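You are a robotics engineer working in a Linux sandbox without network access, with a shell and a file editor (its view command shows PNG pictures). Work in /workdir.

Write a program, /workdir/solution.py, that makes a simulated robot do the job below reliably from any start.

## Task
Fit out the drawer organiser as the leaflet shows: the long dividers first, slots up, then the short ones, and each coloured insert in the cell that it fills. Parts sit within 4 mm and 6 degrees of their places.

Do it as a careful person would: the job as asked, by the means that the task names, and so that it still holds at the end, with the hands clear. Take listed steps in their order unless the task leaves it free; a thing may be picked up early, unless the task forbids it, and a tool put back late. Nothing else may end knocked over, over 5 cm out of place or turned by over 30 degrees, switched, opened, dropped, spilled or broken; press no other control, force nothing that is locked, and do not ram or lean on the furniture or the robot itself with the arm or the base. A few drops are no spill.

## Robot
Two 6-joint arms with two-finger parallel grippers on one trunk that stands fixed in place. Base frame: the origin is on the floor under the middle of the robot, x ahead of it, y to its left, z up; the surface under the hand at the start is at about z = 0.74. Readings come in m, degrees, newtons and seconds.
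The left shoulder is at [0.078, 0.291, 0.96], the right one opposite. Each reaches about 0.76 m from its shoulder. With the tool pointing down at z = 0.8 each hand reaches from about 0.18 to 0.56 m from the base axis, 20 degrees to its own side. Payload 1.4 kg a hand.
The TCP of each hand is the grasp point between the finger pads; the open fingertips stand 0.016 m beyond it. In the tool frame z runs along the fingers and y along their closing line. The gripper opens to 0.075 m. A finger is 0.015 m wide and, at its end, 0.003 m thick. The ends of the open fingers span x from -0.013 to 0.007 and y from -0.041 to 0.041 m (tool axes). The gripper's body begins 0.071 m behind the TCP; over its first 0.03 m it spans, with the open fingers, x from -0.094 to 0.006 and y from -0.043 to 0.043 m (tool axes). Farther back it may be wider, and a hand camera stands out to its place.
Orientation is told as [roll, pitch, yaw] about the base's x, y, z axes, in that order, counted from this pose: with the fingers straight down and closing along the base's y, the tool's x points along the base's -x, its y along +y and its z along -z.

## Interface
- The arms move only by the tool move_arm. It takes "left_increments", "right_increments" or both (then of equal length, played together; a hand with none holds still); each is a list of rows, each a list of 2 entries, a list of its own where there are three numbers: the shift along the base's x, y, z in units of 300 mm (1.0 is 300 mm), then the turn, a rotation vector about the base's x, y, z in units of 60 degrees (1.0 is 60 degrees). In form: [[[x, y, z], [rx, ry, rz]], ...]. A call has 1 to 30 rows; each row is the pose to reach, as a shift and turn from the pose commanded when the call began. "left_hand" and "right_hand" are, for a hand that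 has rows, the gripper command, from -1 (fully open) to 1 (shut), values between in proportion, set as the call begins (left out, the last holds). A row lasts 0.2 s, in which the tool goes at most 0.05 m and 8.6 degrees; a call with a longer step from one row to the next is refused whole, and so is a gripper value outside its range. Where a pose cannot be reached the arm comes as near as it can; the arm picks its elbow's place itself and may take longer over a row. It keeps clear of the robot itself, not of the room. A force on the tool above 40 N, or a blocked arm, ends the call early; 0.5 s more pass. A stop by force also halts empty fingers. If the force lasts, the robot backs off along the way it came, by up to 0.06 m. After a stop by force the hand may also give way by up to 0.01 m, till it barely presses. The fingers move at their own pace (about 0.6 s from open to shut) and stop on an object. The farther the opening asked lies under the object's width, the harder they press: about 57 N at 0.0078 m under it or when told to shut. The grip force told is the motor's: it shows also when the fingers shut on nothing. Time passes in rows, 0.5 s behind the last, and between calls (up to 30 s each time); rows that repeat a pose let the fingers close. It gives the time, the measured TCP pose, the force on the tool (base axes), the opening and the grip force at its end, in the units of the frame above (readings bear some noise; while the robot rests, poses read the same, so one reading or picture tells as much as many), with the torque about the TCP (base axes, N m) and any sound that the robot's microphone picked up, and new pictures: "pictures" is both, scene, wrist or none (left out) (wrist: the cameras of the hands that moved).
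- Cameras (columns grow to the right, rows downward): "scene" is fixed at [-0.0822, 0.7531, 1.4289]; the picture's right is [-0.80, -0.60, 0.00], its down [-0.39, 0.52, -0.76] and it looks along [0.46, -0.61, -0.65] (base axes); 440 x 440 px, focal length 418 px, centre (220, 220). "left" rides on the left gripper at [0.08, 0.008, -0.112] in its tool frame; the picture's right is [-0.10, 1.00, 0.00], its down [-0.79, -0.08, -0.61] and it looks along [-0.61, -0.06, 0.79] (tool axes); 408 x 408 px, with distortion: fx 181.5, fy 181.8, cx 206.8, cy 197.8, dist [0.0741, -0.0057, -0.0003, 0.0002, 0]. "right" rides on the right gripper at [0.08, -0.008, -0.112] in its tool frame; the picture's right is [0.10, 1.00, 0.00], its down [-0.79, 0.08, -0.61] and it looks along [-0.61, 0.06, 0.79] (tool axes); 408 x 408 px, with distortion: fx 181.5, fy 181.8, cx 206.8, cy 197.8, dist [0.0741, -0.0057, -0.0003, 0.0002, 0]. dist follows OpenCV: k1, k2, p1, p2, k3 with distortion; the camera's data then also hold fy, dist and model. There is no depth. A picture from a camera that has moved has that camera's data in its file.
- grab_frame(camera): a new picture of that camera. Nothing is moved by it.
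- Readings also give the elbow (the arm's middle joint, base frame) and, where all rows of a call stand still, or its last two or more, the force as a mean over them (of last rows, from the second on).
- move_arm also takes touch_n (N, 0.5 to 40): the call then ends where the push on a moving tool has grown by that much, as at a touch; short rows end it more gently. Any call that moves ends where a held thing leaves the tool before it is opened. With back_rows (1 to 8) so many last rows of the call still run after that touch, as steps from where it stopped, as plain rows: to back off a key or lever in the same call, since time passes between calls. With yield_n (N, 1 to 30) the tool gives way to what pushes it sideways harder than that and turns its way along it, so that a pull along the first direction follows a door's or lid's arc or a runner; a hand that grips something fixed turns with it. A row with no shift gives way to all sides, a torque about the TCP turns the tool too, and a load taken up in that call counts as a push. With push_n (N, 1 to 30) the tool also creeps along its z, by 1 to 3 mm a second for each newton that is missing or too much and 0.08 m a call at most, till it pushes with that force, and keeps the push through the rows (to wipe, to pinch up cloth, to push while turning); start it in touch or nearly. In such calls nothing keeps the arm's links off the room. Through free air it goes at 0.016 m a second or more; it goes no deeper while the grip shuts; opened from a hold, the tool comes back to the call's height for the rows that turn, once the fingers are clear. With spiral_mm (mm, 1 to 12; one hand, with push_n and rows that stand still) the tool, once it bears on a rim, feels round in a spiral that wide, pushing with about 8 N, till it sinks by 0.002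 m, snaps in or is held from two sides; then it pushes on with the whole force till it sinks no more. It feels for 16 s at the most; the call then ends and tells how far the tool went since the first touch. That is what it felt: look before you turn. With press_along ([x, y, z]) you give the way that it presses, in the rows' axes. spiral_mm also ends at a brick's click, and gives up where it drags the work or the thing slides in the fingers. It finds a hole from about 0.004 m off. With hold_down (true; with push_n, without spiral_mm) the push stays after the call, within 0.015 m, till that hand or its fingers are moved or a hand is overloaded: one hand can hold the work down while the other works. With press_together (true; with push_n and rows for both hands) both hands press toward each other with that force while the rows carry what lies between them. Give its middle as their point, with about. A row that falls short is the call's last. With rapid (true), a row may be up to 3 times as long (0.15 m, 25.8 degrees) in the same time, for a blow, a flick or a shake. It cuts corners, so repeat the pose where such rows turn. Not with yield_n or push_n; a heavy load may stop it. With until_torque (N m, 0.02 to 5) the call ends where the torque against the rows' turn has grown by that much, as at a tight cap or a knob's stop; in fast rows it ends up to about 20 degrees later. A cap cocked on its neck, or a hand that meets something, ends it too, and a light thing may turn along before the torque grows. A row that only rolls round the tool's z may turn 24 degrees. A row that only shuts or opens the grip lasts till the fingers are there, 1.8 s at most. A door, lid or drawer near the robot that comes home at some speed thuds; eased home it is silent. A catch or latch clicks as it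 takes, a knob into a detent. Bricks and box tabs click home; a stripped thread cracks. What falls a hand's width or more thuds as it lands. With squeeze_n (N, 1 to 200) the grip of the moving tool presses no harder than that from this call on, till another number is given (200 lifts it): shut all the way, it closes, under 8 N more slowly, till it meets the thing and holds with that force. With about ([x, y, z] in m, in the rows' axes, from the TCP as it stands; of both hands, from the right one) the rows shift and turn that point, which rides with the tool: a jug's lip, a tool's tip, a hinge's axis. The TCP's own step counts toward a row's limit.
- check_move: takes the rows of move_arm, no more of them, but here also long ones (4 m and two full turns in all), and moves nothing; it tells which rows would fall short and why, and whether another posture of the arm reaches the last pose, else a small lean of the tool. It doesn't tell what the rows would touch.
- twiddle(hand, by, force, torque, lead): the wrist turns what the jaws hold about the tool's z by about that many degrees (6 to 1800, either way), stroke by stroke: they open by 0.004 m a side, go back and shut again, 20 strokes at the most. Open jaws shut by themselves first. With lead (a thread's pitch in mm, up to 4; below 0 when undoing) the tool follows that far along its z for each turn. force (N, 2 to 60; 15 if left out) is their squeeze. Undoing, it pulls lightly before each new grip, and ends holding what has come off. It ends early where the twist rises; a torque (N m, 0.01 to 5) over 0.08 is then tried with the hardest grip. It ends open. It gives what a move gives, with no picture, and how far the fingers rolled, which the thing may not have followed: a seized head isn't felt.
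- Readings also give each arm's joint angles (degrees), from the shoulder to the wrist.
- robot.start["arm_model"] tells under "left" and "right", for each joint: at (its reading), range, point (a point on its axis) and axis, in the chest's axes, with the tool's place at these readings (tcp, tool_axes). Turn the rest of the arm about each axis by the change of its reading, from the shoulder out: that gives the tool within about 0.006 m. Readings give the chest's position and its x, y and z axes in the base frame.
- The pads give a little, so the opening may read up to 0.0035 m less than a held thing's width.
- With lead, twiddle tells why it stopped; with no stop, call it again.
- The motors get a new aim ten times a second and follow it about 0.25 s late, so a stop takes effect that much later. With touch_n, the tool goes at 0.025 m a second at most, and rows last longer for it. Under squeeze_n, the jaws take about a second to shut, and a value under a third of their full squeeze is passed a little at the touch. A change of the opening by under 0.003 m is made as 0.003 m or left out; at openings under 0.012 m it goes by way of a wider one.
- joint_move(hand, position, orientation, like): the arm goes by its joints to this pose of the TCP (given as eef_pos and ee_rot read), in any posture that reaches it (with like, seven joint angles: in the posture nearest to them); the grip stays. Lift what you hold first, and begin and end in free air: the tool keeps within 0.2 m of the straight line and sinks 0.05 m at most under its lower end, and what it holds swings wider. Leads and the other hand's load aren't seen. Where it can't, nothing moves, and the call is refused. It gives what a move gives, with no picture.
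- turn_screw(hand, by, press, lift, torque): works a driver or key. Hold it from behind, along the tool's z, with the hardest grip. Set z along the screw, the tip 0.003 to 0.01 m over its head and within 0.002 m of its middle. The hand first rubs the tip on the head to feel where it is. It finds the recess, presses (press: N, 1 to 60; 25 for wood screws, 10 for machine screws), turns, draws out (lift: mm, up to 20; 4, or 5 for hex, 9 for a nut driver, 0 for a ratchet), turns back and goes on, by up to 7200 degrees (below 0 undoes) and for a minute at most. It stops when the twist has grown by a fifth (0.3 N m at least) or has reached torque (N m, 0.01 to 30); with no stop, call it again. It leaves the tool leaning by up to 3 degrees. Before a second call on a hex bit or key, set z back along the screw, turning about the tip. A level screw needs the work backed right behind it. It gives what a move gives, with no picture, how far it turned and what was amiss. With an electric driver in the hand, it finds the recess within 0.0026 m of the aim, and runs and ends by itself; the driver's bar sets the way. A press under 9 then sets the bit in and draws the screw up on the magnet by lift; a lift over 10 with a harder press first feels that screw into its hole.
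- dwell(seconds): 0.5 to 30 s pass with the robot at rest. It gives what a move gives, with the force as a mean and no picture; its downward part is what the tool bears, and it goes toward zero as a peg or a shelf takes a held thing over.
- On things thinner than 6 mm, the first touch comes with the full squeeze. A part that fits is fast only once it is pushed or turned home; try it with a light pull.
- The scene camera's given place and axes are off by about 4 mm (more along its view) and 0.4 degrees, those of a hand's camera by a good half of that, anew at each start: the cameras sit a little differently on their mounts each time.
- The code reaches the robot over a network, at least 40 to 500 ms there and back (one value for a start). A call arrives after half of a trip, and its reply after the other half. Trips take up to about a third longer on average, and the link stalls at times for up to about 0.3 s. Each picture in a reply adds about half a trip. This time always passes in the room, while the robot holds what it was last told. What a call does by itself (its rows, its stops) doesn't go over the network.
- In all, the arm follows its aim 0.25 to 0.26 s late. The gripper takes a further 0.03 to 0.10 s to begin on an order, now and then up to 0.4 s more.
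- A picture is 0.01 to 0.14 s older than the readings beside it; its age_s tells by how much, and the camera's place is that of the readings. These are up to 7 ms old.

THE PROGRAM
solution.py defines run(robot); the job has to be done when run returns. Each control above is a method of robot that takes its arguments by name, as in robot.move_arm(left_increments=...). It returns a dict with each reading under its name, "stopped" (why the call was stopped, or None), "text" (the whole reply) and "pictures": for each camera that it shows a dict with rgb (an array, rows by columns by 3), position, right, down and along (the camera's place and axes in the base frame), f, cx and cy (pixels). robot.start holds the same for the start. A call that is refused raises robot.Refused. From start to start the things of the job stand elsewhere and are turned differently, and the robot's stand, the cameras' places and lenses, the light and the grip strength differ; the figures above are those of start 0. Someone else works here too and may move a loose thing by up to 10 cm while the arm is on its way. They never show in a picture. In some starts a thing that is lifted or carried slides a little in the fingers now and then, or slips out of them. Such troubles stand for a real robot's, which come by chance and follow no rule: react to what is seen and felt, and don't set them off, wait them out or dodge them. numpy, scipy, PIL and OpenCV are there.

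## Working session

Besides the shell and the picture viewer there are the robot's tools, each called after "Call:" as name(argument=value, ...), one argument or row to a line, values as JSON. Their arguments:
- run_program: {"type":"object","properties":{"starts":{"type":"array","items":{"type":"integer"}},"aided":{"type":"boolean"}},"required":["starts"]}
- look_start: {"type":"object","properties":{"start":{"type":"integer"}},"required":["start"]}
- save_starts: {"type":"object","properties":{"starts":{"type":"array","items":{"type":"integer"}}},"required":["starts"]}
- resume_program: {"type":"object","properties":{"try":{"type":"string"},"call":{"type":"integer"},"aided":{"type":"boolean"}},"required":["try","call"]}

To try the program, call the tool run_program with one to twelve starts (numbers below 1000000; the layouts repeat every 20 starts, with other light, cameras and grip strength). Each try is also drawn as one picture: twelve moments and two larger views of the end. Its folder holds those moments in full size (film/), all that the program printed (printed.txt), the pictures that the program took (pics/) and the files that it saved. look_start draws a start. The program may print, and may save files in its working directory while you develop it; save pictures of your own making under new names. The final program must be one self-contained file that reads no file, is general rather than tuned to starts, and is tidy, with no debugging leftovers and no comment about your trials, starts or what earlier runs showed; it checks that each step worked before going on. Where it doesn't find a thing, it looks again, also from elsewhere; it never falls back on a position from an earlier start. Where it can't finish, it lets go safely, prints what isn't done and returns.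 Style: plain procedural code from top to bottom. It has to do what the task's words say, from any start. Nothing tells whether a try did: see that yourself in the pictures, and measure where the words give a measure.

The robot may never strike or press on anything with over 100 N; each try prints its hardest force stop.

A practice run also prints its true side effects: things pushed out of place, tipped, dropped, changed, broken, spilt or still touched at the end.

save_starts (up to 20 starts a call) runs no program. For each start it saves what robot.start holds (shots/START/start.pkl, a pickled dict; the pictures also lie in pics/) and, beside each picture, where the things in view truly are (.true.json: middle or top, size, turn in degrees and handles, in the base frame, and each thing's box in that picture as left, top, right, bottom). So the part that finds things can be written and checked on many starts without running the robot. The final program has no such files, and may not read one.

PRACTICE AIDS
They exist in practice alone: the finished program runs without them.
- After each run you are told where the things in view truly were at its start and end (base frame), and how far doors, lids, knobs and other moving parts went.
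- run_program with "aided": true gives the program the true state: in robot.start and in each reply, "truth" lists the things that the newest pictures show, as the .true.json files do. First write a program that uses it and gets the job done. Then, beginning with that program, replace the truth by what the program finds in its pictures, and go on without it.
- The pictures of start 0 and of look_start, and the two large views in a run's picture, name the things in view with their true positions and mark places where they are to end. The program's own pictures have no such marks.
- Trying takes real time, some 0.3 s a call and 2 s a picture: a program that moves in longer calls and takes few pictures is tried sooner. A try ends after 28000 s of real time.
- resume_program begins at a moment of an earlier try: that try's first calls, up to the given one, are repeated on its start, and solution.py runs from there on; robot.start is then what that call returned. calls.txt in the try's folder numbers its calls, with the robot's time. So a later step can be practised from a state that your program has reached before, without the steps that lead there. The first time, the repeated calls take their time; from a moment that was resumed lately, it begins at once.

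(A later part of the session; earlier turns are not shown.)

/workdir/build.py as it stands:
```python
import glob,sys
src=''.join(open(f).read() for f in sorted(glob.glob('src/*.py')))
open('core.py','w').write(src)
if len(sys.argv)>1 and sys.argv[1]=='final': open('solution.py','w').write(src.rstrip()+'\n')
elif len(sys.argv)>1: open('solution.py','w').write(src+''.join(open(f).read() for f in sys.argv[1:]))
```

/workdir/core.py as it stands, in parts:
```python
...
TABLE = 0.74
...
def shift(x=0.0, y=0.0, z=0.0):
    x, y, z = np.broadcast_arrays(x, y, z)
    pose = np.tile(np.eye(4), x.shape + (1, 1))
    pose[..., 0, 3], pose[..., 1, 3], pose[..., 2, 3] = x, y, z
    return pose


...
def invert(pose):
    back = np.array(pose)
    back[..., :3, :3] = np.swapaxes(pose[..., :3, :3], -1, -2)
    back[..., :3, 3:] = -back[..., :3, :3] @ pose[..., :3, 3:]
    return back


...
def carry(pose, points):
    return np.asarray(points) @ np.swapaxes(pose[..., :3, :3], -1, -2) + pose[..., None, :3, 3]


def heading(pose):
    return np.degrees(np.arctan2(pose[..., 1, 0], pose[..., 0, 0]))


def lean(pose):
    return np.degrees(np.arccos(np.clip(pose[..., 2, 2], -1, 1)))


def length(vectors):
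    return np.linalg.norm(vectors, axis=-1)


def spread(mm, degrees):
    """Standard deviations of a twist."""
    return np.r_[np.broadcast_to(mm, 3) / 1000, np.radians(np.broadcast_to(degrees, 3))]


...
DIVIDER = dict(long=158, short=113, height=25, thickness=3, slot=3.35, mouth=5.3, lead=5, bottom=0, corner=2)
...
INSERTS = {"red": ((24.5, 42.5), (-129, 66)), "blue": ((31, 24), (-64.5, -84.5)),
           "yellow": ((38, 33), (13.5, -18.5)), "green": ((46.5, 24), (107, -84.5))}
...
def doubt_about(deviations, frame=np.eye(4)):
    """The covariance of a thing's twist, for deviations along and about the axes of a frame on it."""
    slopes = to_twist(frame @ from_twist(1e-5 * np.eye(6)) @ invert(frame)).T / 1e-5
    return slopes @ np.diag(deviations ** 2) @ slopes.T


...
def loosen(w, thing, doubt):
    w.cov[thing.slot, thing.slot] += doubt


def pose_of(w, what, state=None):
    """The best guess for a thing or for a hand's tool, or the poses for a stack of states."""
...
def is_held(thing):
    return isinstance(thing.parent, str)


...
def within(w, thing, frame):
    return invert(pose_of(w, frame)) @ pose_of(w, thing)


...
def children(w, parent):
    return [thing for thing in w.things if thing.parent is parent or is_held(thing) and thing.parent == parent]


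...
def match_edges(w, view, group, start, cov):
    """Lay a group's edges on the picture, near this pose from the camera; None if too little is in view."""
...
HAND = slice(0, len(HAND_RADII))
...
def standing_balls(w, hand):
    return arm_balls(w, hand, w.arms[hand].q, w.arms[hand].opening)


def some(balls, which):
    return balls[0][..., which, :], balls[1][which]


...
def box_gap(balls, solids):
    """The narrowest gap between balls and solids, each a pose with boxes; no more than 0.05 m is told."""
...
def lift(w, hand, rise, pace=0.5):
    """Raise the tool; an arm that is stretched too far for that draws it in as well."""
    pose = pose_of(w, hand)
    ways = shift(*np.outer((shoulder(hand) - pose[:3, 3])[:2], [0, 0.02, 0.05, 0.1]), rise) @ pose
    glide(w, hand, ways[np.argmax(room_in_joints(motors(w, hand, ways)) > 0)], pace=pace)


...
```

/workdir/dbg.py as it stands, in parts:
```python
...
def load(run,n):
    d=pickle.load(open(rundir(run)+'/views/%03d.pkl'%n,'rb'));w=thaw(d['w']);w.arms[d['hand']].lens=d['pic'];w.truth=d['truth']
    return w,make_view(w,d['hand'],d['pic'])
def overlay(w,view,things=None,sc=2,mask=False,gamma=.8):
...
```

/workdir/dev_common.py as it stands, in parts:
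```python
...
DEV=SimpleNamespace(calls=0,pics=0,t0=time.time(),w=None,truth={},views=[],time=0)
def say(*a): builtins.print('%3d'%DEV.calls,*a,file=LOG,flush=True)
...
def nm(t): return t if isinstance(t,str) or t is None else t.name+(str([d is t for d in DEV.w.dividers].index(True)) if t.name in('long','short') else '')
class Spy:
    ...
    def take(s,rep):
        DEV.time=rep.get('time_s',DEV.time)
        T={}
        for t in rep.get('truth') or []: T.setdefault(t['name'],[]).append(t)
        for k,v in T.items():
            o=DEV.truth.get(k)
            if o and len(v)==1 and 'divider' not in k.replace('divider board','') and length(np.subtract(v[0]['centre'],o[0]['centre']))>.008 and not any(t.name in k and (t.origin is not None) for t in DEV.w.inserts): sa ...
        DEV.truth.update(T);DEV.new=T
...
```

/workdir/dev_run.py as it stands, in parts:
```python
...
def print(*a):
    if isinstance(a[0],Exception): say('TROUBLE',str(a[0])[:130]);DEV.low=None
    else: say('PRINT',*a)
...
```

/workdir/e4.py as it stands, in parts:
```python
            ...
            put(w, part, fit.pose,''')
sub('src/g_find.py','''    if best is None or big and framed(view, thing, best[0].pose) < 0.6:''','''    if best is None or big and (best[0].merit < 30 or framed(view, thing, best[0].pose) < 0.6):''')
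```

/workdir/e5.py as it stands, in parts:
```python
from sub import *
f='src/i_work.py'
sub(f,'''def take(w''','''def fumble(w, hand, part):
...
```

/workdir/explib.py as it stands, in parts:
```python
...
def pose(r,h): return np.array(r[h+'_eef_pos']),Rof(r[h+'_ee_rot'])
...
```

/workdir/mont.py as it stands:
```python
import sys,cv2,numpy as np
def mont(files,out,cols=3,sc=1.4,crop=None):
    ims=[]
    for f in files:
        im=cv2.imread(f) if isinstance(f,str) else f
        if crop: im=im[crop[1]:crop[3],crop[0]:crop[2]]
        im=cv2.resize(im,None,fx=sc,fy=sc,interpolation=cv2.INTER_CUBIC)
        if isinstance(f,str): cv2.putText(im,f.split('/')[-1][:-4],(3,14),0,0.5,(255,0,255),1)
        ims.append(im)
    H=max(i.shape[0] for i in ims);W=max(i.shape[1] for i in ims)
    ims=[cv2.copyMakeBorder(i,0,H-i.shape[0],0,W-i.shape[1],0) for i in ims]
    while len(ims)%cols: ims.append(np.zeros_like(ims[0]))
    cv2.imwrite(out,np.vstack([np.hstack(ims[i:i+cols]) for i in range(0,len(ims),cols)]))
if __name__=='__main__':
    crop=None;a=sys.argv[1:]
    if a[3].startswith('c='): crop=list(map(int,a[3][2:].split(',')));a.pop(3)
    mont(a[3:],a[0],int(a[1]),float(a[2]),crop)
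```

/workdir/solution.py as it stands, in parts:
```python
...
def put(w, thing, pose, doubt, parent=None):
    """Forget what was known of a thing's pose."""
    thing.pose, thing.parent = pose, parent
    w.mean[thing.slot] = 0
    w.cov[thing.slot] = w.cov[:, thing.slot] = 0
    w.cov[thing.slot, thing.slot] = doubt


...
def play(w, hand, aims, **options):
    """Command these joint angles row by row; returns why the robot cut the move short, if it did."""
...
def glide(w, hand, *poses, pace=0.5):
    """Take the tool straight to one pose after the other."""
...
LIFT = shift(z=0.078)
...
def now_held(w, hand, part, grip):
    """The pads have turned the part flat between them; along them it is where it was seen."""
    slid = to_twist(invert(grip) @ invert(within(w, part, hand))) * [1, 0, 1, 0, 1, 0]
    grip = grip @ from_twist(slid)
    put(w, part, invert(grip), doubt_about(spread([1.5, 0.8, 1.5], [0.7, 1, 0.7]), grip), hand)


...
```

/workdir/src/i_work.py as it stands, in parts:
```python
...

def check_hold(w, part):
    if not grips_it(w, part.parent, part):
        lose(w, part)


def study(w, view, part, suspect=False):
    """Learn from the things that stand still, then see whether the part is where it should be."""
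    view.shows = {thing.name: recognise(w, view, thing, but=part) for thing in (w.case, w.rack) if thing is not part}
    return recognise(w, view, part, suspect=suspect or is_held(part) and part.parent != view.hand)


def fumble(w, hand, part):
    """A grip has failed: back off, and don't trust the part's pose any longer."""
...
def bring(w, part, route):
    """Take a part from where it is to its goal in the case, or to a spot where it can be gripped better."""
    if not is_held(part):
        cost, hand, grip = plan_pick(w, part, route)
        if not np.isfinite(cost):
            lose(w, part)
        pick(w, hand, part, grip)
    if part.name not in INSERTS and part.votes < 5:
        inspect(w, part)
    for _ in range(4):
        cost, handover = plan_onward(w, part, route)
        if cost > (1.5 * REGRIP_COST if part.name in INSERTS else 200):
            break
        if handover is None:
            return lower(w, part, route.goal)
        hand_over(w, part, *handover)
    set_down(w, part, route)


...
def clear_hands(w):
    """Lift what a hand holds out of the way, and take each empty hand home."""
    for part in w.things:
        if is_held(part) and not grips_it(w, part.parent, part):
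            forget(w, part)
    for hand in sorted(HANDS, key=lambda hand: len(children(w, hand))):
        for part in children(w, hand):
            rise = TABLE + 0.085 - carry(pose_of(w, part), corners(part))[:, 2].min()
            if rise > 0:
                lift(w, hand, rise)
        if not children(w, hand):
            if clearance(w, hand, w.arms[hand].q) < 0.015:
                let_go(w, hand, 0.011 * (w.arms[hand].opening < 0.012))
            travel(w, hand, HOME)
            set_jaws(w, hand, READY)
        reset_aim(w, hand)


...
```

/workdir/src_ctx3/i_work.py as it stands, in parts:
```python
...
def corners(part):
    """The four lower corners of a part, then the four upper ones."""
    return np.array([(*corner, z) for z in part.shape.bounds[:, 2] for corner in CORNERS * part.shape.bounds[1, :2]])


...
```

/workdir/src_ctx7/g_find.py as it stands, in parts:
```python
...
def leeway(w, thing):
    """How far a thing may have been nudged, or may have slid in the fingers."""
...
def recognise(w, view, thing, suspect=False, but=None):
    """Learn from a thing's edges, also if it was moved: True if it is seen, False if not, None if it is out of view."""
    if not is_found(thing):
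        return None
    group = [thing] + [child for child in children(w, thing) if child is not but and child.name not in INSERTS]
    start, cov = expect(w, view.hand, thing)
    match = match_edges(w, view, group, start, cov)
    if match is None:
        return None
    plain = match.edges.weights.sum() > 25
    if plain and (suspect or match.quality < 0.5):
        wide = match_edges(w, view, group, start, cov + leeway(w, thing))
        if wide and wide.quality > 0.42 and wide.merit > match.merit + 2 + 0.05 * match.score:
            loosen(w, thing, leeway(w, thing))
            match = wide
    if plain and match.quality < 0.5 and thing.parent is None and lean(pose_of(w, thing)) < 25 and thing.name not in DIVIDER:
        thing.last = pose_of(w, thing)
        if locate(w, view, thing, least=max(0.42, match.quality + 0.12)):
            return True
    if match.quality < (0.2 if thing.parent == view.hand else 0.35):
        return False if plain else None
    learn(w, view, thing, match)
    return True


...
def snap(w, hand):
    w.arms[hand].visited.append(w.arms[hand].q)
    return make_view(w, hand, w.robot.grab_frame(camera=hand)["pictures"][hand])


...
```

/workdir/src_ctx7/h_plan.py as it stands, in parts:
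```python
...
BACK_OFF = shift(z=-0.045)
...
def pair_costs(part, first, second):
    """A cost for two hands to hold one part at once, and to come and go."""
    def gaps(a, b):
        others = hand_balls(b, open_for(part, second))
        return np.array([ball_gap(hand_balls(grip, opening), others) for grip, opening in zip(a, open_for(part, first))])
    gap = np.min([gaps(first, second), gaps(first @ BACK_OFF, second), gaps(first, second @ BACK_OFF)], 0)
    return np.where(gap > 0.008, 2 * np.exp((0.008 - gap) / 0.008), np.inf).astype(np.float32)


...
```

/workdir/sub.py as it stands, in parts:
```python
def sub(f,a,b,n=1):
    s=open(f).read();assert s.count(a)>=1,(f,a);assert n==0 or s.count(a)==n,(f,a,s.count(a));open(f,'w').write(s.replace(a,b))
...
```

```bash
cd /workdir && python3 - <<'E'
from sub import *
sub('src/g_find.py','''        wide = match_edges(w, view, group, start, cov + leeway(w, thing))
        if wide and wide.quality > 0.42 and wide.merit > match.merit + 2 + 0.05 * match.score:
            loosen(w, thing, leeway(w, thing))
            match = wide
''','''        edge_on = is_held(thing) and thing.name in DIVIDER and abs(invert(start)[1, 3]) < 0.25 * length(start[:3, 3])
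        doubt = doubt_about(spread([0, 0.5, 0], [0.5, 0, 0.5])) if edge_on else leeway(w, thing)
        wide = match_edges(w, view, group, start, cov + doubt)
        if wide and wide.quality > 0.42 and wide.merit > match.merit + 2 + 0.05 * match.score:
            loosen(w, thing, doubt)
            match = wide
''')
sub('src/h_plan.py','''    gap = np.min([gaps(first, second), gaps(first @ BACK_OFF, second), gaps(first, second @ BACK_OFF)], 0)
    return np.where(gap > 0.008, 2 * np.exp((0.008 - gap) / 0.008), np.inf).astype(np.float32)
''','''    backs = shift(z=BACK_OFF[2, 3] * np.array([0.5, 1]))
    gap = np.min([gaps(first, second)] + [np.minimum(gaps(first @ back, second), gaps(first, second @ back)) for back in backs], 0)
    return np.where(gap > 0.015, 2 * np.exp((0.015 - gap) / 0.008), np.inf).astype(np.float32)
''')
sub('src/i_work.py','''    check_hold(w, part)
    study(w, snap(w, hand), part)


def inspect(''','''    check_hold(w, part)
    study(w, snap(w, hand), part, suspect=True)


def raise_clear(w, part):
    """Lift a held part till it is above everything on the table."""
    rise = TABLE + 0.085 - carry(pose_of(w, part), corners(part))[:, 2].min()
    if rise > 0.005:
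        lift(w, part.parent, rise)


def inspect(''')
sub('src/i_work.py','''    if part.name not in INSERTS and part.votes < 5:
        inspect(w, part)
    for _ in range(4):''','''    if part.name in DIVIDER:
        loosen(w, part, 3 * leeway(w, part))
        if not inspect(w, part):
            lift(w, part.parent, 0.03)
    raise_clear(w, part)
    for _ in range(4):''')
sub('src/i_work.py','''        for part in children(w, hand):
            rise = TABLE + 0.085 - carry(pose_of(w, part), corners(part))[:, 2].min()
            if rise > 0:
                lift(w, hand, rise)
''','''        for part in children(w, hand):
            raise_clear(w, part)
''')
E
python3 build.py && cat > t49.py <<'E'
from dbg import *
NAMES={'long':'long divider','short':'short divider'}
for run,n in [('027_start29',41),('030_start51',61),('030_start44',73),('030_start44',74),('030_start51',18),('030_start45',70),('030_start47',17),('030_start42',23)]:
  for k in range(3):
    w,v=load(run,n);w.random=np.random.default_rng(k);p=[t for t in w.things if is_held(t)][0]
    def err():
        P=pose_of(w,p);t=min(w.truth[NAMES[p.name]],key=lambda x:length(P[:3,3]-x['centre']));return '%s tilt %d/%.0f'%(((t['centre']-P[:3,3])*1e3).round(),t['tilt'],lean(P))
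    e0=err();loosen(w,p,3*leeway(w,p));r=study(w,v,p);print(run,n,v.hand,p.parent,e0,'->',r,err())
E
python3 t49.py
```

```text
027_start29 41 right left [ -8.  -7. -25.] tilt 1/0 -> True [-9. -5.  2.] tilt 1/1
027_start29 41 right left [ -8.  -7. -25.] tilt 1/0 -> True [-9. -5.  2.] tilt 1/1
027_start29 41 right left [ -8.  -7. -25.] tilt 1/0 -> True [-9. -5.  2.] tilt 1/1
030_start51 61 right left [ -2.   2. -29.] tilt 2/0 -> True [-2. -1.  3.] tilt 2/1
030_start51 61 right left [ -2.   2. -29.] tilt 2/0 -> True [-2. -1.  3.] tilt 2/1
030_start51 61 right left [ -2.   2. -29.] tilt 2/0 -> True [-2. -1.  3.] tilt 2/1
030_start44 73 right left [ -5.   9. -31.] tilt 19/10 -> True [ 1. -1.  1.] tilt 19/19
030_start44 73 right left [ -5.   9. -31.] tilt 19/10 -> True [ 1. -1.  1.] tilt 19/19
030_start44 73 right left [ -5.   9. -31.] tilt 19/10 -> True [ 1. -1.  1.] tilt 19/19
030_start44 74 right left [ -5.   9. -31.] tilt 19/10 -> False [ -6.   9. -31.] tilt 19/10
030_start44 74 right left [ -5.   9. -31.] tilt 19/10 -> False [ -6.   9. -31.] tilt 19/10
030_start44 74 right left [ -5.   9. -31.] tilt 19/10 -> False [ -6.   9. -31.] tilt 19/10
030_start51 18 right left [0. 1. 0.] tilt 1/1 -> True [-1.  1.  1.] tilt 1/1
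030_start51 18 right left [0. 1. 0.] tilt 1/1 -> True [-1.  1.  1.] tilt 1/1
030_start51 18 right left [0. 1. 0.] tilt 1/1 -> True [-1.  1.  1.] tilt 1/1
030_start45 70 left right [ 2.  1. -1.] tilt 17/16 -> True [0. 1. 1.] tilt 17/17
030_start45 70 left right [ 2.  1. -1.] tilt 17/16 -> True [0. 1. 1.] tilt 17/17
030_start45 70 left right [ 2.  1. -1.] tilt 17/16 -> True [0. 1. 1.] tilt 17/17
030_start47 17 right left [ 0. -1.  1.] tilt 0/0 -> True [-1.  0.  2.] tilt 0/0
030_start47 17 right left [ 0. -1.  1.] tilt 0/0 -> True [-1.  0.  2.] tilt 0/0
030_start47 17 right left [ 0. -1.  1.] tilt 0/0 -> True [-1.  0.  2.] tilt 0/0
030_start42 23 right left [-2. -1.  1.] tilt 13/13 -> True [-0. -0.  1.] tilt 13/13
030_start42 23 right left [-2. -1.  1.] tilt 13/13 -> True [-0. -0.  1.] tilt 13/13
030_start42 23 right left [-2. -1.  1.] tilt 13/13 -> True [-0. -0.  1.] tilt 13/13
```

```bash
cd /workdir
awk '$1>=293 && $1<=305' runs/030_start43/log.txt | cut -c1-120 | grep -v -E "learn (case|rack)"; grep -E "red" runs/030_start43/log.txt | head -8 | cut -c1-100; echo; awk '$1>=300 && $1<=313' runs/030_start48/log.txt | cut -c1-120 | grep -v -E "learn (case|rack)"; grep -E "red" runs/030_start48/log.txt | head -8 | cut -c1-100
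```

```text
296 snap 114 left t=437 cam [39.7 16.8 93.9]
296     learn short4 q0.74 n153 s1 [0.0 0.0 0.0 | -0.08 -0.06 -0.05]
296 LOWERED [0.0 -0.0 0.0 | 0.00 -0.00 0.00]
296 TAKE right red -23,13,32/-90:-40
301 snap 115 right t=444 cam [ 35.1 -18.5  88.4]
301     learn red q0.50 n141 s1 [-0.6 0.2 0.8 | -0.65 -3.13 1.48]
304 snap 116 right t=448 cam [ 34.9 -21.4  84.7]
304     learn red q0.47 n107 s2 [-6.0 -5.9 2.5 | 4.06 1.47 1.32]
304     locate red True
304 TROUBLE the red part has moved
 13     learn red q0.51 n157 s1 [-1.8 0.4 4.5 | -4.15 0.44 -1.53]
 13     locate red True
 22     learn red q0.82 n57 s1 [-2.1 1.3 2.3 | 5.65 0.24 1.45]
 22     votes red 9.6 7
 26     learn red q0.73 n89 s2 [-0.2 0.5 0.7 | -0.10 0.05 0.51]
 26     votes red 52.2 8
 28     learn red q0.76 n30 s1 [0.5 -0.8 -0.6 | -0.01 -0.06 -0.02]
 28     votes red 62.6 8

302 snap 115 left t=569 cam [49.9 15.7 93. ]
302     learn short4 q0.80 n123 s1 [0.2 2.3 1.5 | -1.75 0.44 -1.03]
302 LOWERED [-0.0 0.0 0.0 | 0.00 -0.00 0.00]
302 TAKE right red -23,13,32/-90:-48
306 snap 116 right t=576 cam [ 21.7 -41.8  85.9]
306     learn red q0.63 n133 s1 [1.1 -1.4 0.7 | -0.50 -0.69 1.72]
310 snap 117 right t=582 cam [ 25.3 -42.2  82.6]
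310     locate case False
310     learn red q0.62 n105 s7 [6.3 -3.8 -3.0 | 1.59 2.02 5.06]
312 snap 118 right t=588 cam [ 26.1 -42.5  82.8]
312     locate case False
312     learn red q0.53 n108 s2 [2.4 -1.7 -0.6 | 0.84 0.28 3.14]
312 TROUBLE the red part has moved
 11     learn red q0.47 n156 s2 [1.0 4.1 5.5 | 0.35 2.33 -3.66]
 11     locate red True
 14     learn red q0.71 n87 s0 [2.1 3.5 2.7 | 0.28 -2.69 -0.69]
 14     votes red 30.0 93
 16     learn red q0.71 n43 s0 [0.0 0.0 0.0 | 0.05 -0.14 0.06]
 16     votes red 35.7 94
 18     learn red q0.74 n80 s1 [-0.1 -0.2 -0.0 | 0.07 -0.20 -0.13]
 18     votes red 48.1 94
```

```bash
cd /workdir && python3 - <<'E'
from dbg import *
ims=[]
for run,ns in (('030_start43',(115,116,117)),('030_start48',(116,117,118))):
  for n in ns:
    w,v=load(run,n);p=w.kinds['red'][0];P=pose_of(w,p);t=(w.truth.get('red insert') or [{}])[0]
    print(run,n,P[:3,3],heading(P).round(),lean(P).round(),t.get('centre'),t.get('yaw'),t.get('tilt'),'tool in part',(within(w,'right',p)[:3,3]*1e3).round(1),w.arms['right'].opening,'gap',box_gap(some(standing_balls(w,'right'),HAND),[(P,p.shape.hull)]).round(4))
    ims.append(overlay(w,v,sc=1.3))
mont(ims,'v/a.png',3,1)
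E
```

```text
030_start43 115 [ 0.409 -0.355  0.78 ] 9.0 2.0 [0.407, -0.355, 0.783] -172.0 0 tool in part [-24.7  43.8  63.9] 0.0262 gap 0.015
030_start43 116 [ 0.408 -0.355  0.78 ] 10.0 3.0 [0.407, -0.355, 0.783] -172.0 0 tool in part [-23.2  14.3  32. ] 0.0262 gap 0.0073
030_start43 117 [ 0.416 -0.359  0.776] 16.0 4.0 [0.407, -0.355, 0.783] -172.0 0 tool in part [ 16.3 200.3 156.5] 0.0262 gap 0.05
030_start48 116 [ 0.393 -0.374  0.78 ] 94.0 1.0 [0.393, -0.373, 0.783] -85.0 0 tool in part [-21.6  46.4  63.3] 0.0262 gap 0.0156
030_start48 117 [ 0.395 -0.373  0.781] 96.0 2.0 [0.393, -0.373, 0.783] -85.0 0 tool in part [-23.8  12.3  32.4] 0.0262 gap 0.0077
030_start48 118 [ 0.398 -0.366  0.778] 101.0 1.0 [0.393, -0.373, 0.783] -85.0 0 tool in part [-23.8  13.5  32.2] 0.0262 gap 0.0081
```

View /workdir/v/a.png

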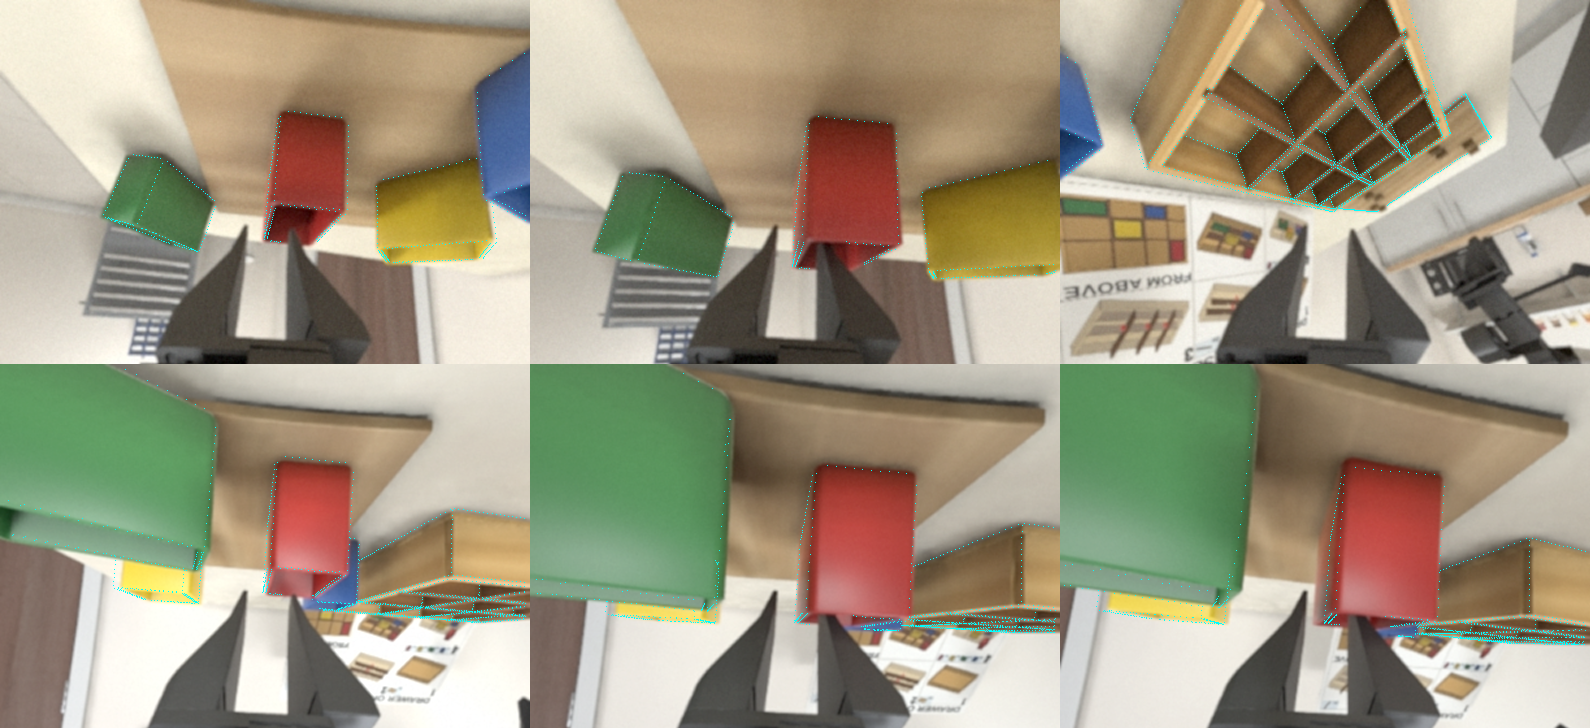

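```bash
cd /workdir && python3 build.py dev_common.py dev_run.py && python3 -c "import ast;ast.parse(open('solution.py').read())"
```

```text
(no output)
```

Call:
run_program(
  starts=[44,51,53,54,55,56,57,59,60,61,62,65],
  aided=true,
)

```text
start 44: the program ran to its end; ended at 931 s after 509 calls; force stops 0; side effects: none; picture: runs/031_start44/film.png
truly, at the start (base frame, m): bamboo case middle [0.402, 0.073, 0.769], turned -5.0 degrees; long divider middle [0.402, 0.493, 0.774], turned 0.0 degrees; long divider middle [0.402, 0.445, 0.774], turned -180.0 degrees; short divider middle [0.402, 0.397, 0.774], turned 0.0 degrees; short divider middle [0.402, 0.349, 0.774], turned 0.0 degrees; short divider middle [0.402, 0.301, 0.774], turned -180.0 degrees; red insert middle [0.42, -0.36, 0.783], turned 1.0 degrees; yellow insert middle [0.506, -0.316, 0.783], turned 111.0 degrees; green insert middle [0.342, -0.372, 0.783], turned 104.0 degrees; blue insert middle [0.472, -0.157, 0.783], turned 159.0 degrees; bin board middle [0.402, -0.267, 0.744], turned -83.0 degrees; divider board middle [0.402, 0.397, 0.752], turned -90.0 degrees
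truly, at the end (base frame, m): bamboo case middle [0.402, 0.073, 0.769], turned -5.0 degrees; long divider middle [0.404, 0.091, 0.773], turned -5.0 degrees; long divider middle [0.397, 0.017, 0.773], turned -5.0 degrees; short divider middle [0.373, 0.075, 0.773], turned 85.0 degrees; short divider middle [0.458, 0.068, 0.773], turned 85.0 degrees; short divider middle [0.302, 0.081, 0.773], turned 85.0 degrees; red insert middle [0.278, 0.15, 0.782], turned 175.0 degrees; yellow insert middle [0.413, 0.053, 0.782], turned 175.0 degrees; green insert middle [0.5, -0.02, 0.782], turned 175.0 degrees; blue insert middle [0.33, -0.006, 0.782], turned 175.0 degrees; bin board middle [0.402, -0.267, 0.744], turned -83.0 degrees; divider board middle [0.402, 0.397, 0.752], turned -90.0 degrees

start 51: the program ran to its end; ended at 682 s after 398 calls; force stops 0; side effects: none; picture: runs/031_start51/film.png
truly, at the start (base frame, m): bamboo case middle [0.404, -0.096, 0.769], turned -178.0 degrees; long divider middle [0.436, 0.331, 0.774], turned -2.0 degrees; long divider middle [0.434, 0.283, 0.774], turned 178.0 degrees; short divider middle [0.433, 0.235, 0.774], turned -2.0 degrees; short divider middle [0.432, 0.187, 0.774], turned -2.0 degrees; short divider middle [0.43, 0.139, 0.774], turned 178.0 degrees; red insert middle [0.304, -0.326, 0.783], turned -140.0 degrees; yellow insert middle [0.498, -0.529, 0.783], turned 62.0 degrees; green insert middle [0.317, -0.504, 0.783], turned 29.0 degrees; blue insert middle [0.51, -0.416, 0.783], turned 175.0 degrees; divider board middle [0.433, 0.235, 0.752], turned -92.0 degrees; bin board middle [0.406, -0.419, 0.744], turned -107.0 degrees; leaflet middle [0.718, -0.09, 0.873], turned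 -90.0 degrees
truly, at the end (base frame, m): bamboo case middle [0.404, -0.097, 0.769], turned -178.0 degrees; long divider middle [0.405, -0.116, 0.773], turned -178.0 degrees; long divider middle [0.402, -0.041, 0.773], turned -178.0 degrees; short divider middle [0.348, -0.099, 0.773], turned -88.0 degrees; short divider middle [0.434, -0.095, 0.773], turned -88.0 degrees; short divider middle [0.504, -0.092, 0.773], turned -88.0 degrees; red insert middle [0.536, -0.158, 0.782], turned -177.0 degrees; yellow insert middle [0.392, -0.079, 0.782], turned -178.0 degrees; green insert middle [0.293, -0.018, 0.782], turned 3.0 degrees; blue insert middle [0.466, -0.008, 0.782], turned -178.0 degrees; divider board middle [0.433, 0.235, 0.752], turned -92.0 degrees; bin board middle [0.406, -0.419, 0.744], turned -107.0 degrees; leaflet middle [0.718, -0.09, 0.873], turned -90.0 degrees

start 53: the program ran to its end; ended at 913 s after 499 calls; force stops 0; side effects: none; picture: runs/031_start53/film.png
truly, at the start (base frame, m): bamboo case middle [0.478, -0.021, 0.769], turned -87.0 degrees; long divider middle [0.419, 0.41, 0.774], turned -2.0 degrees; long divider middle [0.418, 0.362, 0.774], turned 178.0 degrees; short divider middle [0.416, 0.314, 0.774], turned -2.0 degrees; short divider middle [0.415, 0.266, 0.774], turned -2.0 degrees; short divider middle [0.414, 0.218, 0.774], turned 178.0 degrees; red insert middle [0.296, -0.269, 0.781], turned 18.0 degrees; yellow insert middle [0.477, -0.391, 0.783], turned -58.0 degrees; green insert middle [0.342, -0.448, 0.783], turned 100.0 degrees; blue insert middle [0.453, -0.255, 0.783], turned 100.0 degrees; divider board middle [0.416, 0.314, 0.752], turned -92.0 degrees; bin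 board middle [0.428, -0.351, 0.744], turned -94.0 degrees
truly, at the end (base frame, m): bamboo case middle [0.478, -0.021, 0.769], turned -87.0 degrees; long divider middle [0.422, -0.024, 0.773], turned -87.0 degrees; long divider middle [0.497, -0.02, 0.773], turned -87.0 degrees; short divider middle [0.473, 0.078, 0.773], turned 3.0 degrees; short divider middle [0.476, 0.008, 0.773], turned 3.0 degrees; short divider middle [0.481, -0.077, 0.773], turned 3.0 degrees; red insert middle [0.536, 0.11, 0.782], turned 93.0 degrees; yellow insert middle [0.46, -0.037, 0.782], turned 93.0 degrees; green insert middle [0.399, -0.132, 0.782], turned -88.0 degrees; blue insert middle [0.391, 0.04, 0.782], turned -87.0 degrees; divider board middle [0.416, 0.314, 0.752], turned -92.0 degrees; bin board middle [0.428, -0.351, 0.744], turned -94.0 degrees

start 54: the program ran to its end; ended at 839 s after 465 calls; force stops 0; side effects: none; picture: runs/031_start54/film.png
truly, at the start (base frame, m): bamboo case middle [0.534, 0.069, 0.769], turned -92.0 degrees; long divider middle [0.482, 0.508, 0.774], turned 0.0 degrees; long divider middle [0.482, 0.46, 0.774], turned 180.0 degrees; short divider middle [0.481, 0.412, 0.774], turned 0.0 degrees; short divider middle [0.481, 0.364, 0.774], turned 0.0 degrees; short divider middle [0.481, 0.316, 0.774], turned 180.0 degrees; red insert middle [0.401, -0.168, 0.783], turned 22.0 degrees; yellow insert middle [0.578, -0.376, 0.782], turned -119.0 degrees; green insert middle [0.651, -0.163, 0.781], turned -162.0 degrees; blue insert middle [0.494, -0.158, 0.783], turned 174.0 degrees; divider board middle [0.481, 0.412, 0.752], turned -90.0 degrees; bin board middle [0.503, -0.242, 0.744], turned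 -96.0 degrees
truly, at the end (base frame, m): bamboo case middle [0.534, 0.069, 0.769], turned -92.0 degrees; long divider middle [0.554, 0.069, 0.773], turned -92.0 degrees; long divider middle [0.479, 0.071, 0.773], turned -92.0 degrees; short divider middle [0.535, 0.098, 0.773], turned -2.0 degrees; short divider middle [0.538, 0.169, 0.773], turned -2.0 degrees; short divider middle [0.532, 0.013, 0.773], turned -2.0 degrees; red insert middle [0.604, 0.196, 0.782], turned 88.0 degrees; yellow insert middle [0.517, 0.057, 0.782], turned -92.0 degrees; green insert middle [0.447, -0.035, 0.782], turned -93.0 degrees; blue insert middle [0.452, 0.136, 0.782], turned -94.0 degrees; bin board middle [0.503, -0.242, 0.744], turned -96.0 degrees; divider board middle [0.481, 0.413, 0.752], turned -90.0 degrees

start 55: the program ran to its end; ended at 796 s after 500 calls; force stops 0; side effects: none; picture: runs/031_start55/film.png
truly, at the start (base frame, m): bamboo case middle [0.507, -0.033, 0.769], turned -82.0 degrees; long divider middle [0.533, 0.397, 0.774], turned 1.0 degrees; long divider middle [0.533, 0.349, 0.774], turned -179.0 degrees; short divider middle [0.534, 0.301, 0.774], turned 1.0 degrees; short divider middle [0.535, 0.253, 0.774], turned 1.0 degrees; short divider middle [0.536, 0.206, 0.774], turned -179.0 degrees; red insert middle [0.391, -0.291, 0.783], turned -126.0 degrees; yellow insert middle [0.621, -0.46, 0.781], turned -99.0 degrees; green insert middle [0.403, -0.44, 0.783], turned 7.0 degrees; blue insert middle [0.557, -0.286, 0.783], turned -30.0 degrees; divider board middle [0.534, 0.301, 0.752], turned -89.0 degrees; bin board middle [0.499, -0.371, 0.744], turned -102.0 degrees
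truly, at the end (base frame, m): bamboo case middle [0.507, -0.033, 0.769], turned -82.0 degrees; long divider middle [0.526, -0.031, 0.773], turned -82.0 degrees; long divider middle [0.452, -0.041, 0.773], turned -82.0 degrees; short divider middle [0.493, 0.066, 0.773], turned 8.0 degrees; short divider middle [0.503, -0.004, 0.773], turned 8.0 degrees; short divider middle [0.515, -0.089, 0.773], turned 8.0 degrees; red insert middle [0.554, 0.103, 0.782], turned -81.0 degrees; yellow insert middle [0.49, -0.048, 0.782], turned -82.0 degrees; green insert middle [0.439, -0.152, 0.782], turned 97.0 degrees; blue insert middle [0.414, 0.02, 0.782], turned 98.0 degrees; bin board middle [0.499, -0.371, 0.744], turned -102.0 degrees; divider board middle [0.534, 0.302, 0.752], turned -89.0 degrees

start 56: the program ran to its end; ended at 704 s after 442 calls; force stops 0; side effects: none; picture: runs/031_start56/film.png
truly, at the start (base frame, m): bamboo case middle [0.451, -0.124, 0.769], turned -88.0 degrees; long divider middle [0.455, 0.302, 0.774], turned -2.0 degrees; long divider middle [0.454, 0.254, 0.774], turned 178.0 degrees; short divider middle [0.453, 0.206, 0.774], turned -2.0 degrees; short divider middle [0.451, 0.158, 0.774], turned -2.0 degrees; short divider middle [0.45, 0.11, 0.774], turned 178.0 degrees; red insert middle [0.467, -0.395, 0.783], turned -41.0 degrees; yellow insert middle [0.557, -0.565, 0.783], turned 138.0 degrees; green insert middle [0.442, -0.518, 0.783], turned -125.0 degrees; blue insert middle [0.589, -0.37, 0.783], turned 25.0 degrees; divider board middle [0.453, 0.206, 0.752], turned -92.0 degrees; bin board middle [0.469, -0.45, 0.744], turned -100.0 degrees
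truly, at the end (base frame, m): bamboo case middle [0.451, -0.125, 0.769], turned -88.0 degrees; long divider middle [0.469, -0.124, 0.773], turned -88.0 degrees; long divider middle [0.395, -0.126, 0.773], turned -88.0 degrees; short divider middle [0.448, -0.024, 0.773], turned 2.0 degrees; short divider middle [0.45, -0.096, 0.773], turned 2.0 degrees; short divider middle [0.452, -0.181, 0.773], turned 2.0 degrees; red insert middle [0.513, 0.008, 0.782], turned -88.0 degrees; yellow insert middle [0.434, -0.14, 0.782], turned -88.0 degrees; green insert middle [0.37, -0.235, 0.782], turned 92.0 degrees; blue insert middle [0.364, -0.063, 0.782], turned 91.0 degrees; divider board middle [0.453, 0.206, 0.752], turned -91.0 degrees; bin board middle [0.469, -0.45, 0.744], turned -100.0 degrees

start 57: the program ran to its end; ended at 824 s after 503 calls; force stops 0; side effects: none; picture: runs/031_start57/film.png
truly, at the start (base frame, m): bamboo case middle [0.574, 0.077, 0.769], turned -91.0 degrees; long divider middle [0.504, 0.502, 0.774], turned 2.0 degrees; long divider middle [0.506, 0.454, 0.774], turned -178.0 degrees; short divider middle [0.508, 0.406, 0.774], turned 2.0 degrees; short divider middle [0.511, 0.358, 0.774], turned 2.0 degrees; short divider middle [0.513, 0.31, 0.774], turned -178.0 degrees; red insert middle [0.409, -0.159, 0.783], turned 113.0 degrees; yellow insert middle [0.632, -0.328, 0.783], turned -160.0 degrees; green insert middle [0.611, -0.174, 0.783], turned -157.0 degrees; blue insert middle [0.541, -0.335, 0.783], turned 100.0 degrees; bin board middle [0.503, -0.245, 0.744], turned -80.0 degrees; divider board middle [0.508, 0.406, 0.752], turned -88.0 degrees
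truly, at the end (base frame, m): bamboo case middle [0.574, 0.078, 0.769], turned -90.0 degrees; long divider middle [0.592, 0.078, 0.773], turned -90.0 degrees; long divider middle [0.518, 0.078, 0.773], turned -90.0 degrees; short divider middle [0.574, 0.107, 0.773], turned 0.0 degrees; short divider middle [0.574, 0.178, 0.773], turned 0.0 degrees; short divider middle [0.573, 0.022, 0.773], turned 0.0 degrees; red insert middle [0.639, 0.206, 0.782], turned 91.0 degrees; yellow insert middle [0.555, 0.065, 0.782], turned -91.0 degrees; green insert middle [0.487, -0.03, 0.782], turned -91.0 degrees; blue insert middle [0.488, 0.142, 0.782], turned -90.0 degrees; bin board middle [0.503, -0.245, 0.744], turned -80.0 degrees; divider board middle [0.508, 0.406, 0.752], turned -87.0 degrees

start 59: the program ran to its end; ended at 829 s after 543 calls; force stops 0; side effects: none; picture: runs/031_start59/film.png
truly, at the start (base frame, m): bamboo case middle [0.498, -0.037, 0.769], turned 81.0 degrees; long divider middle [0.451, 0.401, 0.774], turned 6.0 degrees; long divider middle [0.456, 0.353, 0.774], turned -174.0 degrees; short divider middle [0.461, 0.306, 0.774], turned 6.0 degrees; short divider middle [0.466, 0.258, 0.774], turned 6.0 degrees; short divider middle [0.471, 0.21, 0.774], turned -174.0 degrees; red insert middle [0.454, -0.288, 0.783], turned 172.0 degrees; yellow insert middle [0.565, -0.428, 0.783], turned -160.0 degrees; green insert middle [0.402, -0.489, 0.782], turned -44.0 degrees; blue insert middle [0.549, -0.313, 0.783], turned -117.0 degrees; divider board middle [0.461, 0.306, 0.752], turned -84.0 degrees; bin board middle [0.455, -0.368, 0.744], turned -94.0 degrees
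truly, at the end (base frame, m): bamboo case middle [0.489, -0.038, 0.769], turned 80.0 degrees; long divider middle [0.544, -0.048, 0.773], turned 80.0 degrees; long divider middle [0.47, -0.035, 0.773], turned 80.0 degrees; short divider middle [0.484, -0.067, 0.773], turned 170.0 degrees; short divider middle [0.472, -0.137, 0.773], turned 170.0 degrees; short divider middle [0.499, 0.017, 0.773], turned 170.0 degrees; red insert middle [0.402, -0.155, 0.782], turned -99.0 degrees; yellow insert middle [0.51, -0.029, 0.782], turned -100.0 degrees; green insert middle [0.59, 0.053, 0.782], turned 79.0 degrees; blue insert middle [0.561, -0.117, 0.782], turned -100.0 degrees; divider board middle [0.461, 0.306, 0.752], turned -84.0 degrees; bin board middle [0.455, -0.368, 0.744], turned -94.0 degrees

start 60: the program ran to its end; ended at 839 s after 512 calls; force stops 0; side effects: none; picture: runs/031_start60/film.png
truly, at the start (base frame, m): bamboo case middle [0.383, 0.053, 0.769], turned -89.0 degrees; long divider middle [0.437, 0.495, 0.774], turned -9.0 degrees; long divider middle [0.429, 0.447, 0.774], turned 171.0 degrees; short divider middle [0.421, 0.4, 0.774], turned -9.0 degrees; short divider middle [0.413, 0.353, 0.774], turned -9.0 degrees; short divider middle [0.405, 0.305, 0.774], turned 171.0 degrees; red insert middle [0.388, -0.225, 0.783], turned -133.0 degrees; yellow insert middle [0.538, -0.366, 0.783], turned 140.0 degrees; green insert middle [0.381, -0.341, 0.783], turned 123.0 degrees; blue insert middle [0.565, -0.217, 0.78], turned 82.0 degrees; divider board middle [0.421, 0.4, 0.752], turned -99.0 degrees; bin board middle [0.424, -0.25, 0.744], turned -92.0 degrees; leaflet middle [0.722, 0.057, 0.873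], turned -90.0 degrees
truly, at the end (base frame, m): bamboo case middle [0.383, 0.053, 0.769], turned -89.0 degrees; long divider middle [0.402, 0.053, 0.773], turned -89.0 degrees; long divider middle [0.328, 0.052, 0.773], turned -89.0 degrees; short divider middle [0.385, -0.004, 0.773], turned 1.0 degrees; short divider middle [0.383, 0.082, 0.773], turned 1.0 degrees; short divider middle [0.381, 0.153, 0.773], turned 1.0 degrees; red insert middle [0.446, 0.182, 0.782], turned -88.0 degrees; yellow insert middle [0.367, 0.037, 0.782], turned -89.0 degrees; green insert middle [0.302, -0.057, 0.782], turned -89.0 degrees; blue insert middle [0.298, 0.116, 0.782], turned 89.0 degrees; bin board middle [0.424, -0.25, 0.744], turned -92.0 degrees; divider board middle [0.421, 0.401, 0.752], turned -100.0 degrees

start 61: the program ran to its end; ended at 782 s after 474 calls; force stops 0; side effects: none; picture: runs/031_start61/film.png
truly, at the start (base frame, m): bamboo case middle [0.466, -0.138, 0.769], turned -94.0 degrees; long divider middle [0.428, 0.293, 0.774], turned -5.0 degrees; long divider middle [0.423, 0.245, 0.774], turned 175.0 degrees; short divider middle [0.419, 0.198, 0.774], turned -5.0 degrees; short divider middle [0.415, 0.15, 0.774], turned -5.0 degrees; short divider middle [0.411, 0.102, 0.774], turned 175.0 degrees; red insert middle [0.376, -0.394, 0.783], turned 109.0 degrees; yellow insert middle [0.553, -0.573, 0.783], turned 104.0 degrees; green insert middle [0.417, -0.522, 0.783], turned -68.0 degrees; blue insert middle [0.488, -0.384, 0.783], turned -75.0 degrees; divider board middle [0.419, 0.198, 0.752], turned -95.0 degrees; bin board middle [0.444, -0.481, 0.744], turned -81.0 degrees; leaflet middle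 [0.721, -0.145, 0.873], turned -93.0 degrees
truly, at the end (base frame, m): bamboo case middle [0.466, -0.138, 0.769], turned -94.0 degrees; long divider middle [0.41, -0.134, 0.773], turned -94.0 degrees; long divider middle [0.485, -0.139, 0.773], turned -94.0 degrees; short divider middle [0.473, -0.038, 0.773], turned -4.0 degrees; short divider middle [0.468, -0.109, 0.773], turned -4.0 degrees; short divider middle [0.462, -0.194, 0.773], turned -4.0 degrees; red insert middle [0.54, -0.015, 0.782], turned 86.0 degrees; yellow insert middle [0.447, -0.149, 0.782], turned 86.0 degrees; green insert middle [0.374, -0.239, 0.782], turned 86.0 degrees; blue insert middle [0.386, -0.069, 0.782], turned 86.0 degrees; divider board middle [0.419, 0.198, 0.752], turned -95.0 degrees; bin board middle [0.444, -0.481, 0.744], turned -81.0 degrees; leaflet middle [0.721, -0.145, 0.873], turned -93.0 degrees

start 62: the program ran to its end; ended at 859 s after 521 calls; force stops 0; side effects: none; picture: runs/031_start62/film.png
truly, at the start (base frame, m): bamboo case middle [0.572, -0.169, 0.769], turned 0.0 degrees; long divider middle [0.536, 0.315, 0.774], turned 3.0 degrees; long divider middle [0.539, 0.267, 0.774], turned -177.0 degrees; short divider middle [0.541, 0.219, 0.774], turned 3.0 degrees; short divider middle [0.544, 0.171, 0.774], turned 3.0 degrees; short divider middle [0.546, 0.123, 0.774], turned -177.0 degrees; red insert middle [0.545, -0.406, 0.783], turned 73.0 degrees; yellow insert middle [0.687, -0.519, 0.783], turned 128.0 degrees; green insert middle [0.451, -0.551, 0.783], turned -21.0 degrees; blue insert middle [0.675, -0.422, 0.783], turned 12.0 degrees; divider board middle [0.541, 0.219, 0.752], turned -87.0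 degrees; bin board middle [0.576, -0.498, 0.744], turned -94.0 degrees
truly, at the end (base frame, m): bamboo case middle [0.574, -0.161, 0.769], turned -3.0 degrees; long divider middle [0.575, -0.142, 0.773], turned -2.0 degrees; long divider middle [0.571, -0.217, 0.773], turned -3.0 degrees; short divider middle [0.63, -0.164, 0.773], turned 87.0 degrees; short divider middle [0.474, -0.156, 0.773], turned 87.0 degrees; short divider middle [0.545, -0.16, 0.773], turned 87.0 degrees; red insert middle [0.448, -0.09, 0.782], turned 177.0 degrees; yellow insert middle [0.586, -0.179, 0.782], turned 177.0 degrees; green insert middle [0.676, -0.25, 0.782], turned -2.0 degrees; blue insert middle [0.506, -0.242, 0.782], turned -2.0 degrees; divider board middle [0.541, 0.219, 0.752], turned -87.0 degrees; bin board middle [0.576, -0.498, 0.744], turned -94.0 degrees

start 65: the program ran to its end; ended at 791 s after 520 calls; force stops 0; side effects: none; picture: runs/031_start65/film.png
truly, at the start (base frame, m): bamboo case middle [0.428, -0.035, 0.769], turned 85.0 degrees; long divider middle [0.412, 0.406, 0.774], turned 7.0 degrees; long divider middle [0.417, 0.358, 0.774], turned -173.0 degrees; short divider middle [0.423, 0.31, 0.774], turned 7.0 degrees; short divider middle [0.428, 0.263, 0.774], turned 7.0 degrees; short divider middle [0.434, 0.215, 0.774], turned -173.0 degrees; red insert middle [0.475, -0.287, 0.783], turned 143.0 degrees; yellow insert middle [0.557, -0.427, 0.782], turned 135.0 degrees; green insert middle [0.29, -0.399, 0.782], turned 13.0 degrees; blue insert middle [0.453, -0.485, 0.781], turned 78.0 degrees; bin board middle [0.425, -0.354, 0.744], turned -93.0 degrees; divider board middle [0.423, 0.31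, 0.752], turned -83.0 degrees; leaflet middle [0.725, -0.101, 0.873], turned -98.0 degrees
truly, at the end (base frame, m): bamboo case middle [0.412, -0.029, 0.769], turned 84.0 degrees; long divider middle [0.468, -0.035, 0.773], turned 84.0 degrees; long divider middle [0.393, -0.027, 0.773], turned 84.0 degrees; short divider middle [0.409, -0.058, 0.773], turned 174.0 degrees; short divider middle [0.418, 0.027, 0.773], turned 174.0 degrees; short divider middle [0.402, -0.129, 0.773], turned 174.0 degrees; red insert middle [0.332, -0.149, 0.782], turned -96.0 degrees; yellow insert middle [0.432, -0.018, 0.782], turned -97.0 degrees; green insert middle [0.507, 0.067, 0.782], turned 85.0 degrees; blue insert middle [0.488, -0.103, 0.782], turned 83.0 degrees; divider board middle [0.423, 0.311, 0.752], turned -83.0 degrees; bin board middle [0.425, -0.354, 0.744], turned -93.0 degrees; leaflet middle [0.725, -0.101, 0.873], turned -98.0 degrees
```

```bash
cd /workdir && cp -r src src_run031 && python3 summ.py 031 | cut -c1-420; python3 t47.py 031 | cut -c1-130
```

```text
031_start44 > > l1L l0L s4L s2L s3L(2/5@215) rdR beR(3/2@358) ywR gnR RESULT OK | 509 calls, 1129s, ns2
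031_start51 l1L l0L s4R s3L s2L rdR beR ywR gnR RESULT OK | 398 calls, 866s, ns2
031_start53 l0L > l1R s2L(2/2@149) s3L(2/2@213) > s4R rdL beR ywR gnR RESULT OK | 499 calls, 1105s, ns3
031_start54 l1L(2/1@48) l0L s3L s2L > s4R rdL beR ywR(2/1@356) gnR(3/1@402) RESULT OK | 465 calls, 1022s, ns11
031_start55 > l1R l0L(2/2@114) s2L s3L > s4R(3/3@266) rdR beR ywR gnR RESULT OK | 500 calls, 1029s, ns3
031_start56 > l1R l0L s2L s3L > > s4R rdR beR ywR gnR RESULT OK | 442 calls, 925s, ns6
031_start57 drag56 l1L l0L(3/2@100) s3L s2L > s4R rdL beR ywR gnR drag2 RESULT OK | 503 calls, 1026s, ns4
031_start59 drag43 > > l0L l1L(3/2@136) > s3R > s2R s4L rdR beR drag70 ywR gnR drag9 RESULT OK | 543 calls, 1056s, ns0
031_start60 > l1R l0L > > s4L s3L s2L rdL(2/1@301) [blue is not where it should be]@350 {FOUND blue [ 569. -219. 777.] hd -98 lean 17 off 5 82.0 16}@370 ywR gnR {SETDOWN blue}@455 beR RESULT OK | 512 calls, 1071s, ns12
031_start61 l0L > l1R s2L(2/1@153) s3L > s4R rdR beR ywR gnR RESULT OK | 474 calls, 1025s, ns3
031_start62 drag56 > l1R l0L drag82 > s3R s4L > s2R(2/1@293) rdR beR {SETDOWN yellow}@410 ywR gnR drag1 RESULT OK | 521 calls, 1070s, ns3
031_start65 drag98 > l0R l1L s4L > > s2L > > s3L rdR beR ywR gnR drag16 RESULT OK | 520 calls, 1028s, ns5
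031_start51 131 ('LOWER', 0, '365') green l r err [-4.  1.  7.] tilt 10 model 11 grip [-1. 23. 30.]
```

```bash
cd /workdir && cat > dev_slide.py <<'E'
# dividers only; first picks are slid by 20-27 mm (the model is not told), one divider is dropped on its way
_nw2=new_world
def new_world(robot):
    w=_nw2(robot);DEV.rng=np.random.default_rng(int(robot.start['pictures']['left']['rgb'].sum()))
    w.seats=w.seats[:5];DEV.picks=0;DEV.drop=DEV.rng.integers(0,5);return w
_pick=pick
def pick(w,hand,part,grip):
    if part.origin is not None: return _pick(w,hand,part,grip)
    DEV.picks+=1
    if DEV.picks-1==DEV.drop:
        _pick(w,hand,part,grip);f=DEV.rng.choice([.3,.6,.8,1.])
        d=(pose_of(w,w.case)-pose_of(w,part))[:3,3]*[1,1,0]*f
        try: glide(w,hand,shift(*d)@pose_of(w,hand))
        except Trouble: pass
        say('PRINT','DROP',nm(part),f);arm=w.arms[hand]
        for c in(-.2,1): play(w,hand,np.array([arm.aim]*3),**{hand+'_hand':c})
        return check_hold(w,part)
    s=DEV.rng.uniform(.02,.027);say('PRINT','SLIDE',nm(part),'%.0f'%(s*1e3));shallow=shift(z=s)@grip
    take(w,hand,part,shallow);part.origin=pose_of(w,part)
    above=shift(z=-s)@LIFT@pose_of(w,hand)
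    now_held(w,hand,part,shallow);put(w,part,part.pose@shift(z=s),w.cov[part.slot,part.slot].copy(),hand)
    glide(w,hand,above);check_hold(w,part);study(w,snap(w,hand),part,suspect=True)
MOST_STEPS=22
E
python3 build.py dev_common.py dev_run.py dev_slide.py && python3 -c "import ast;ast.parse(open('solution.py').read())"
```

```text
(no output)
```

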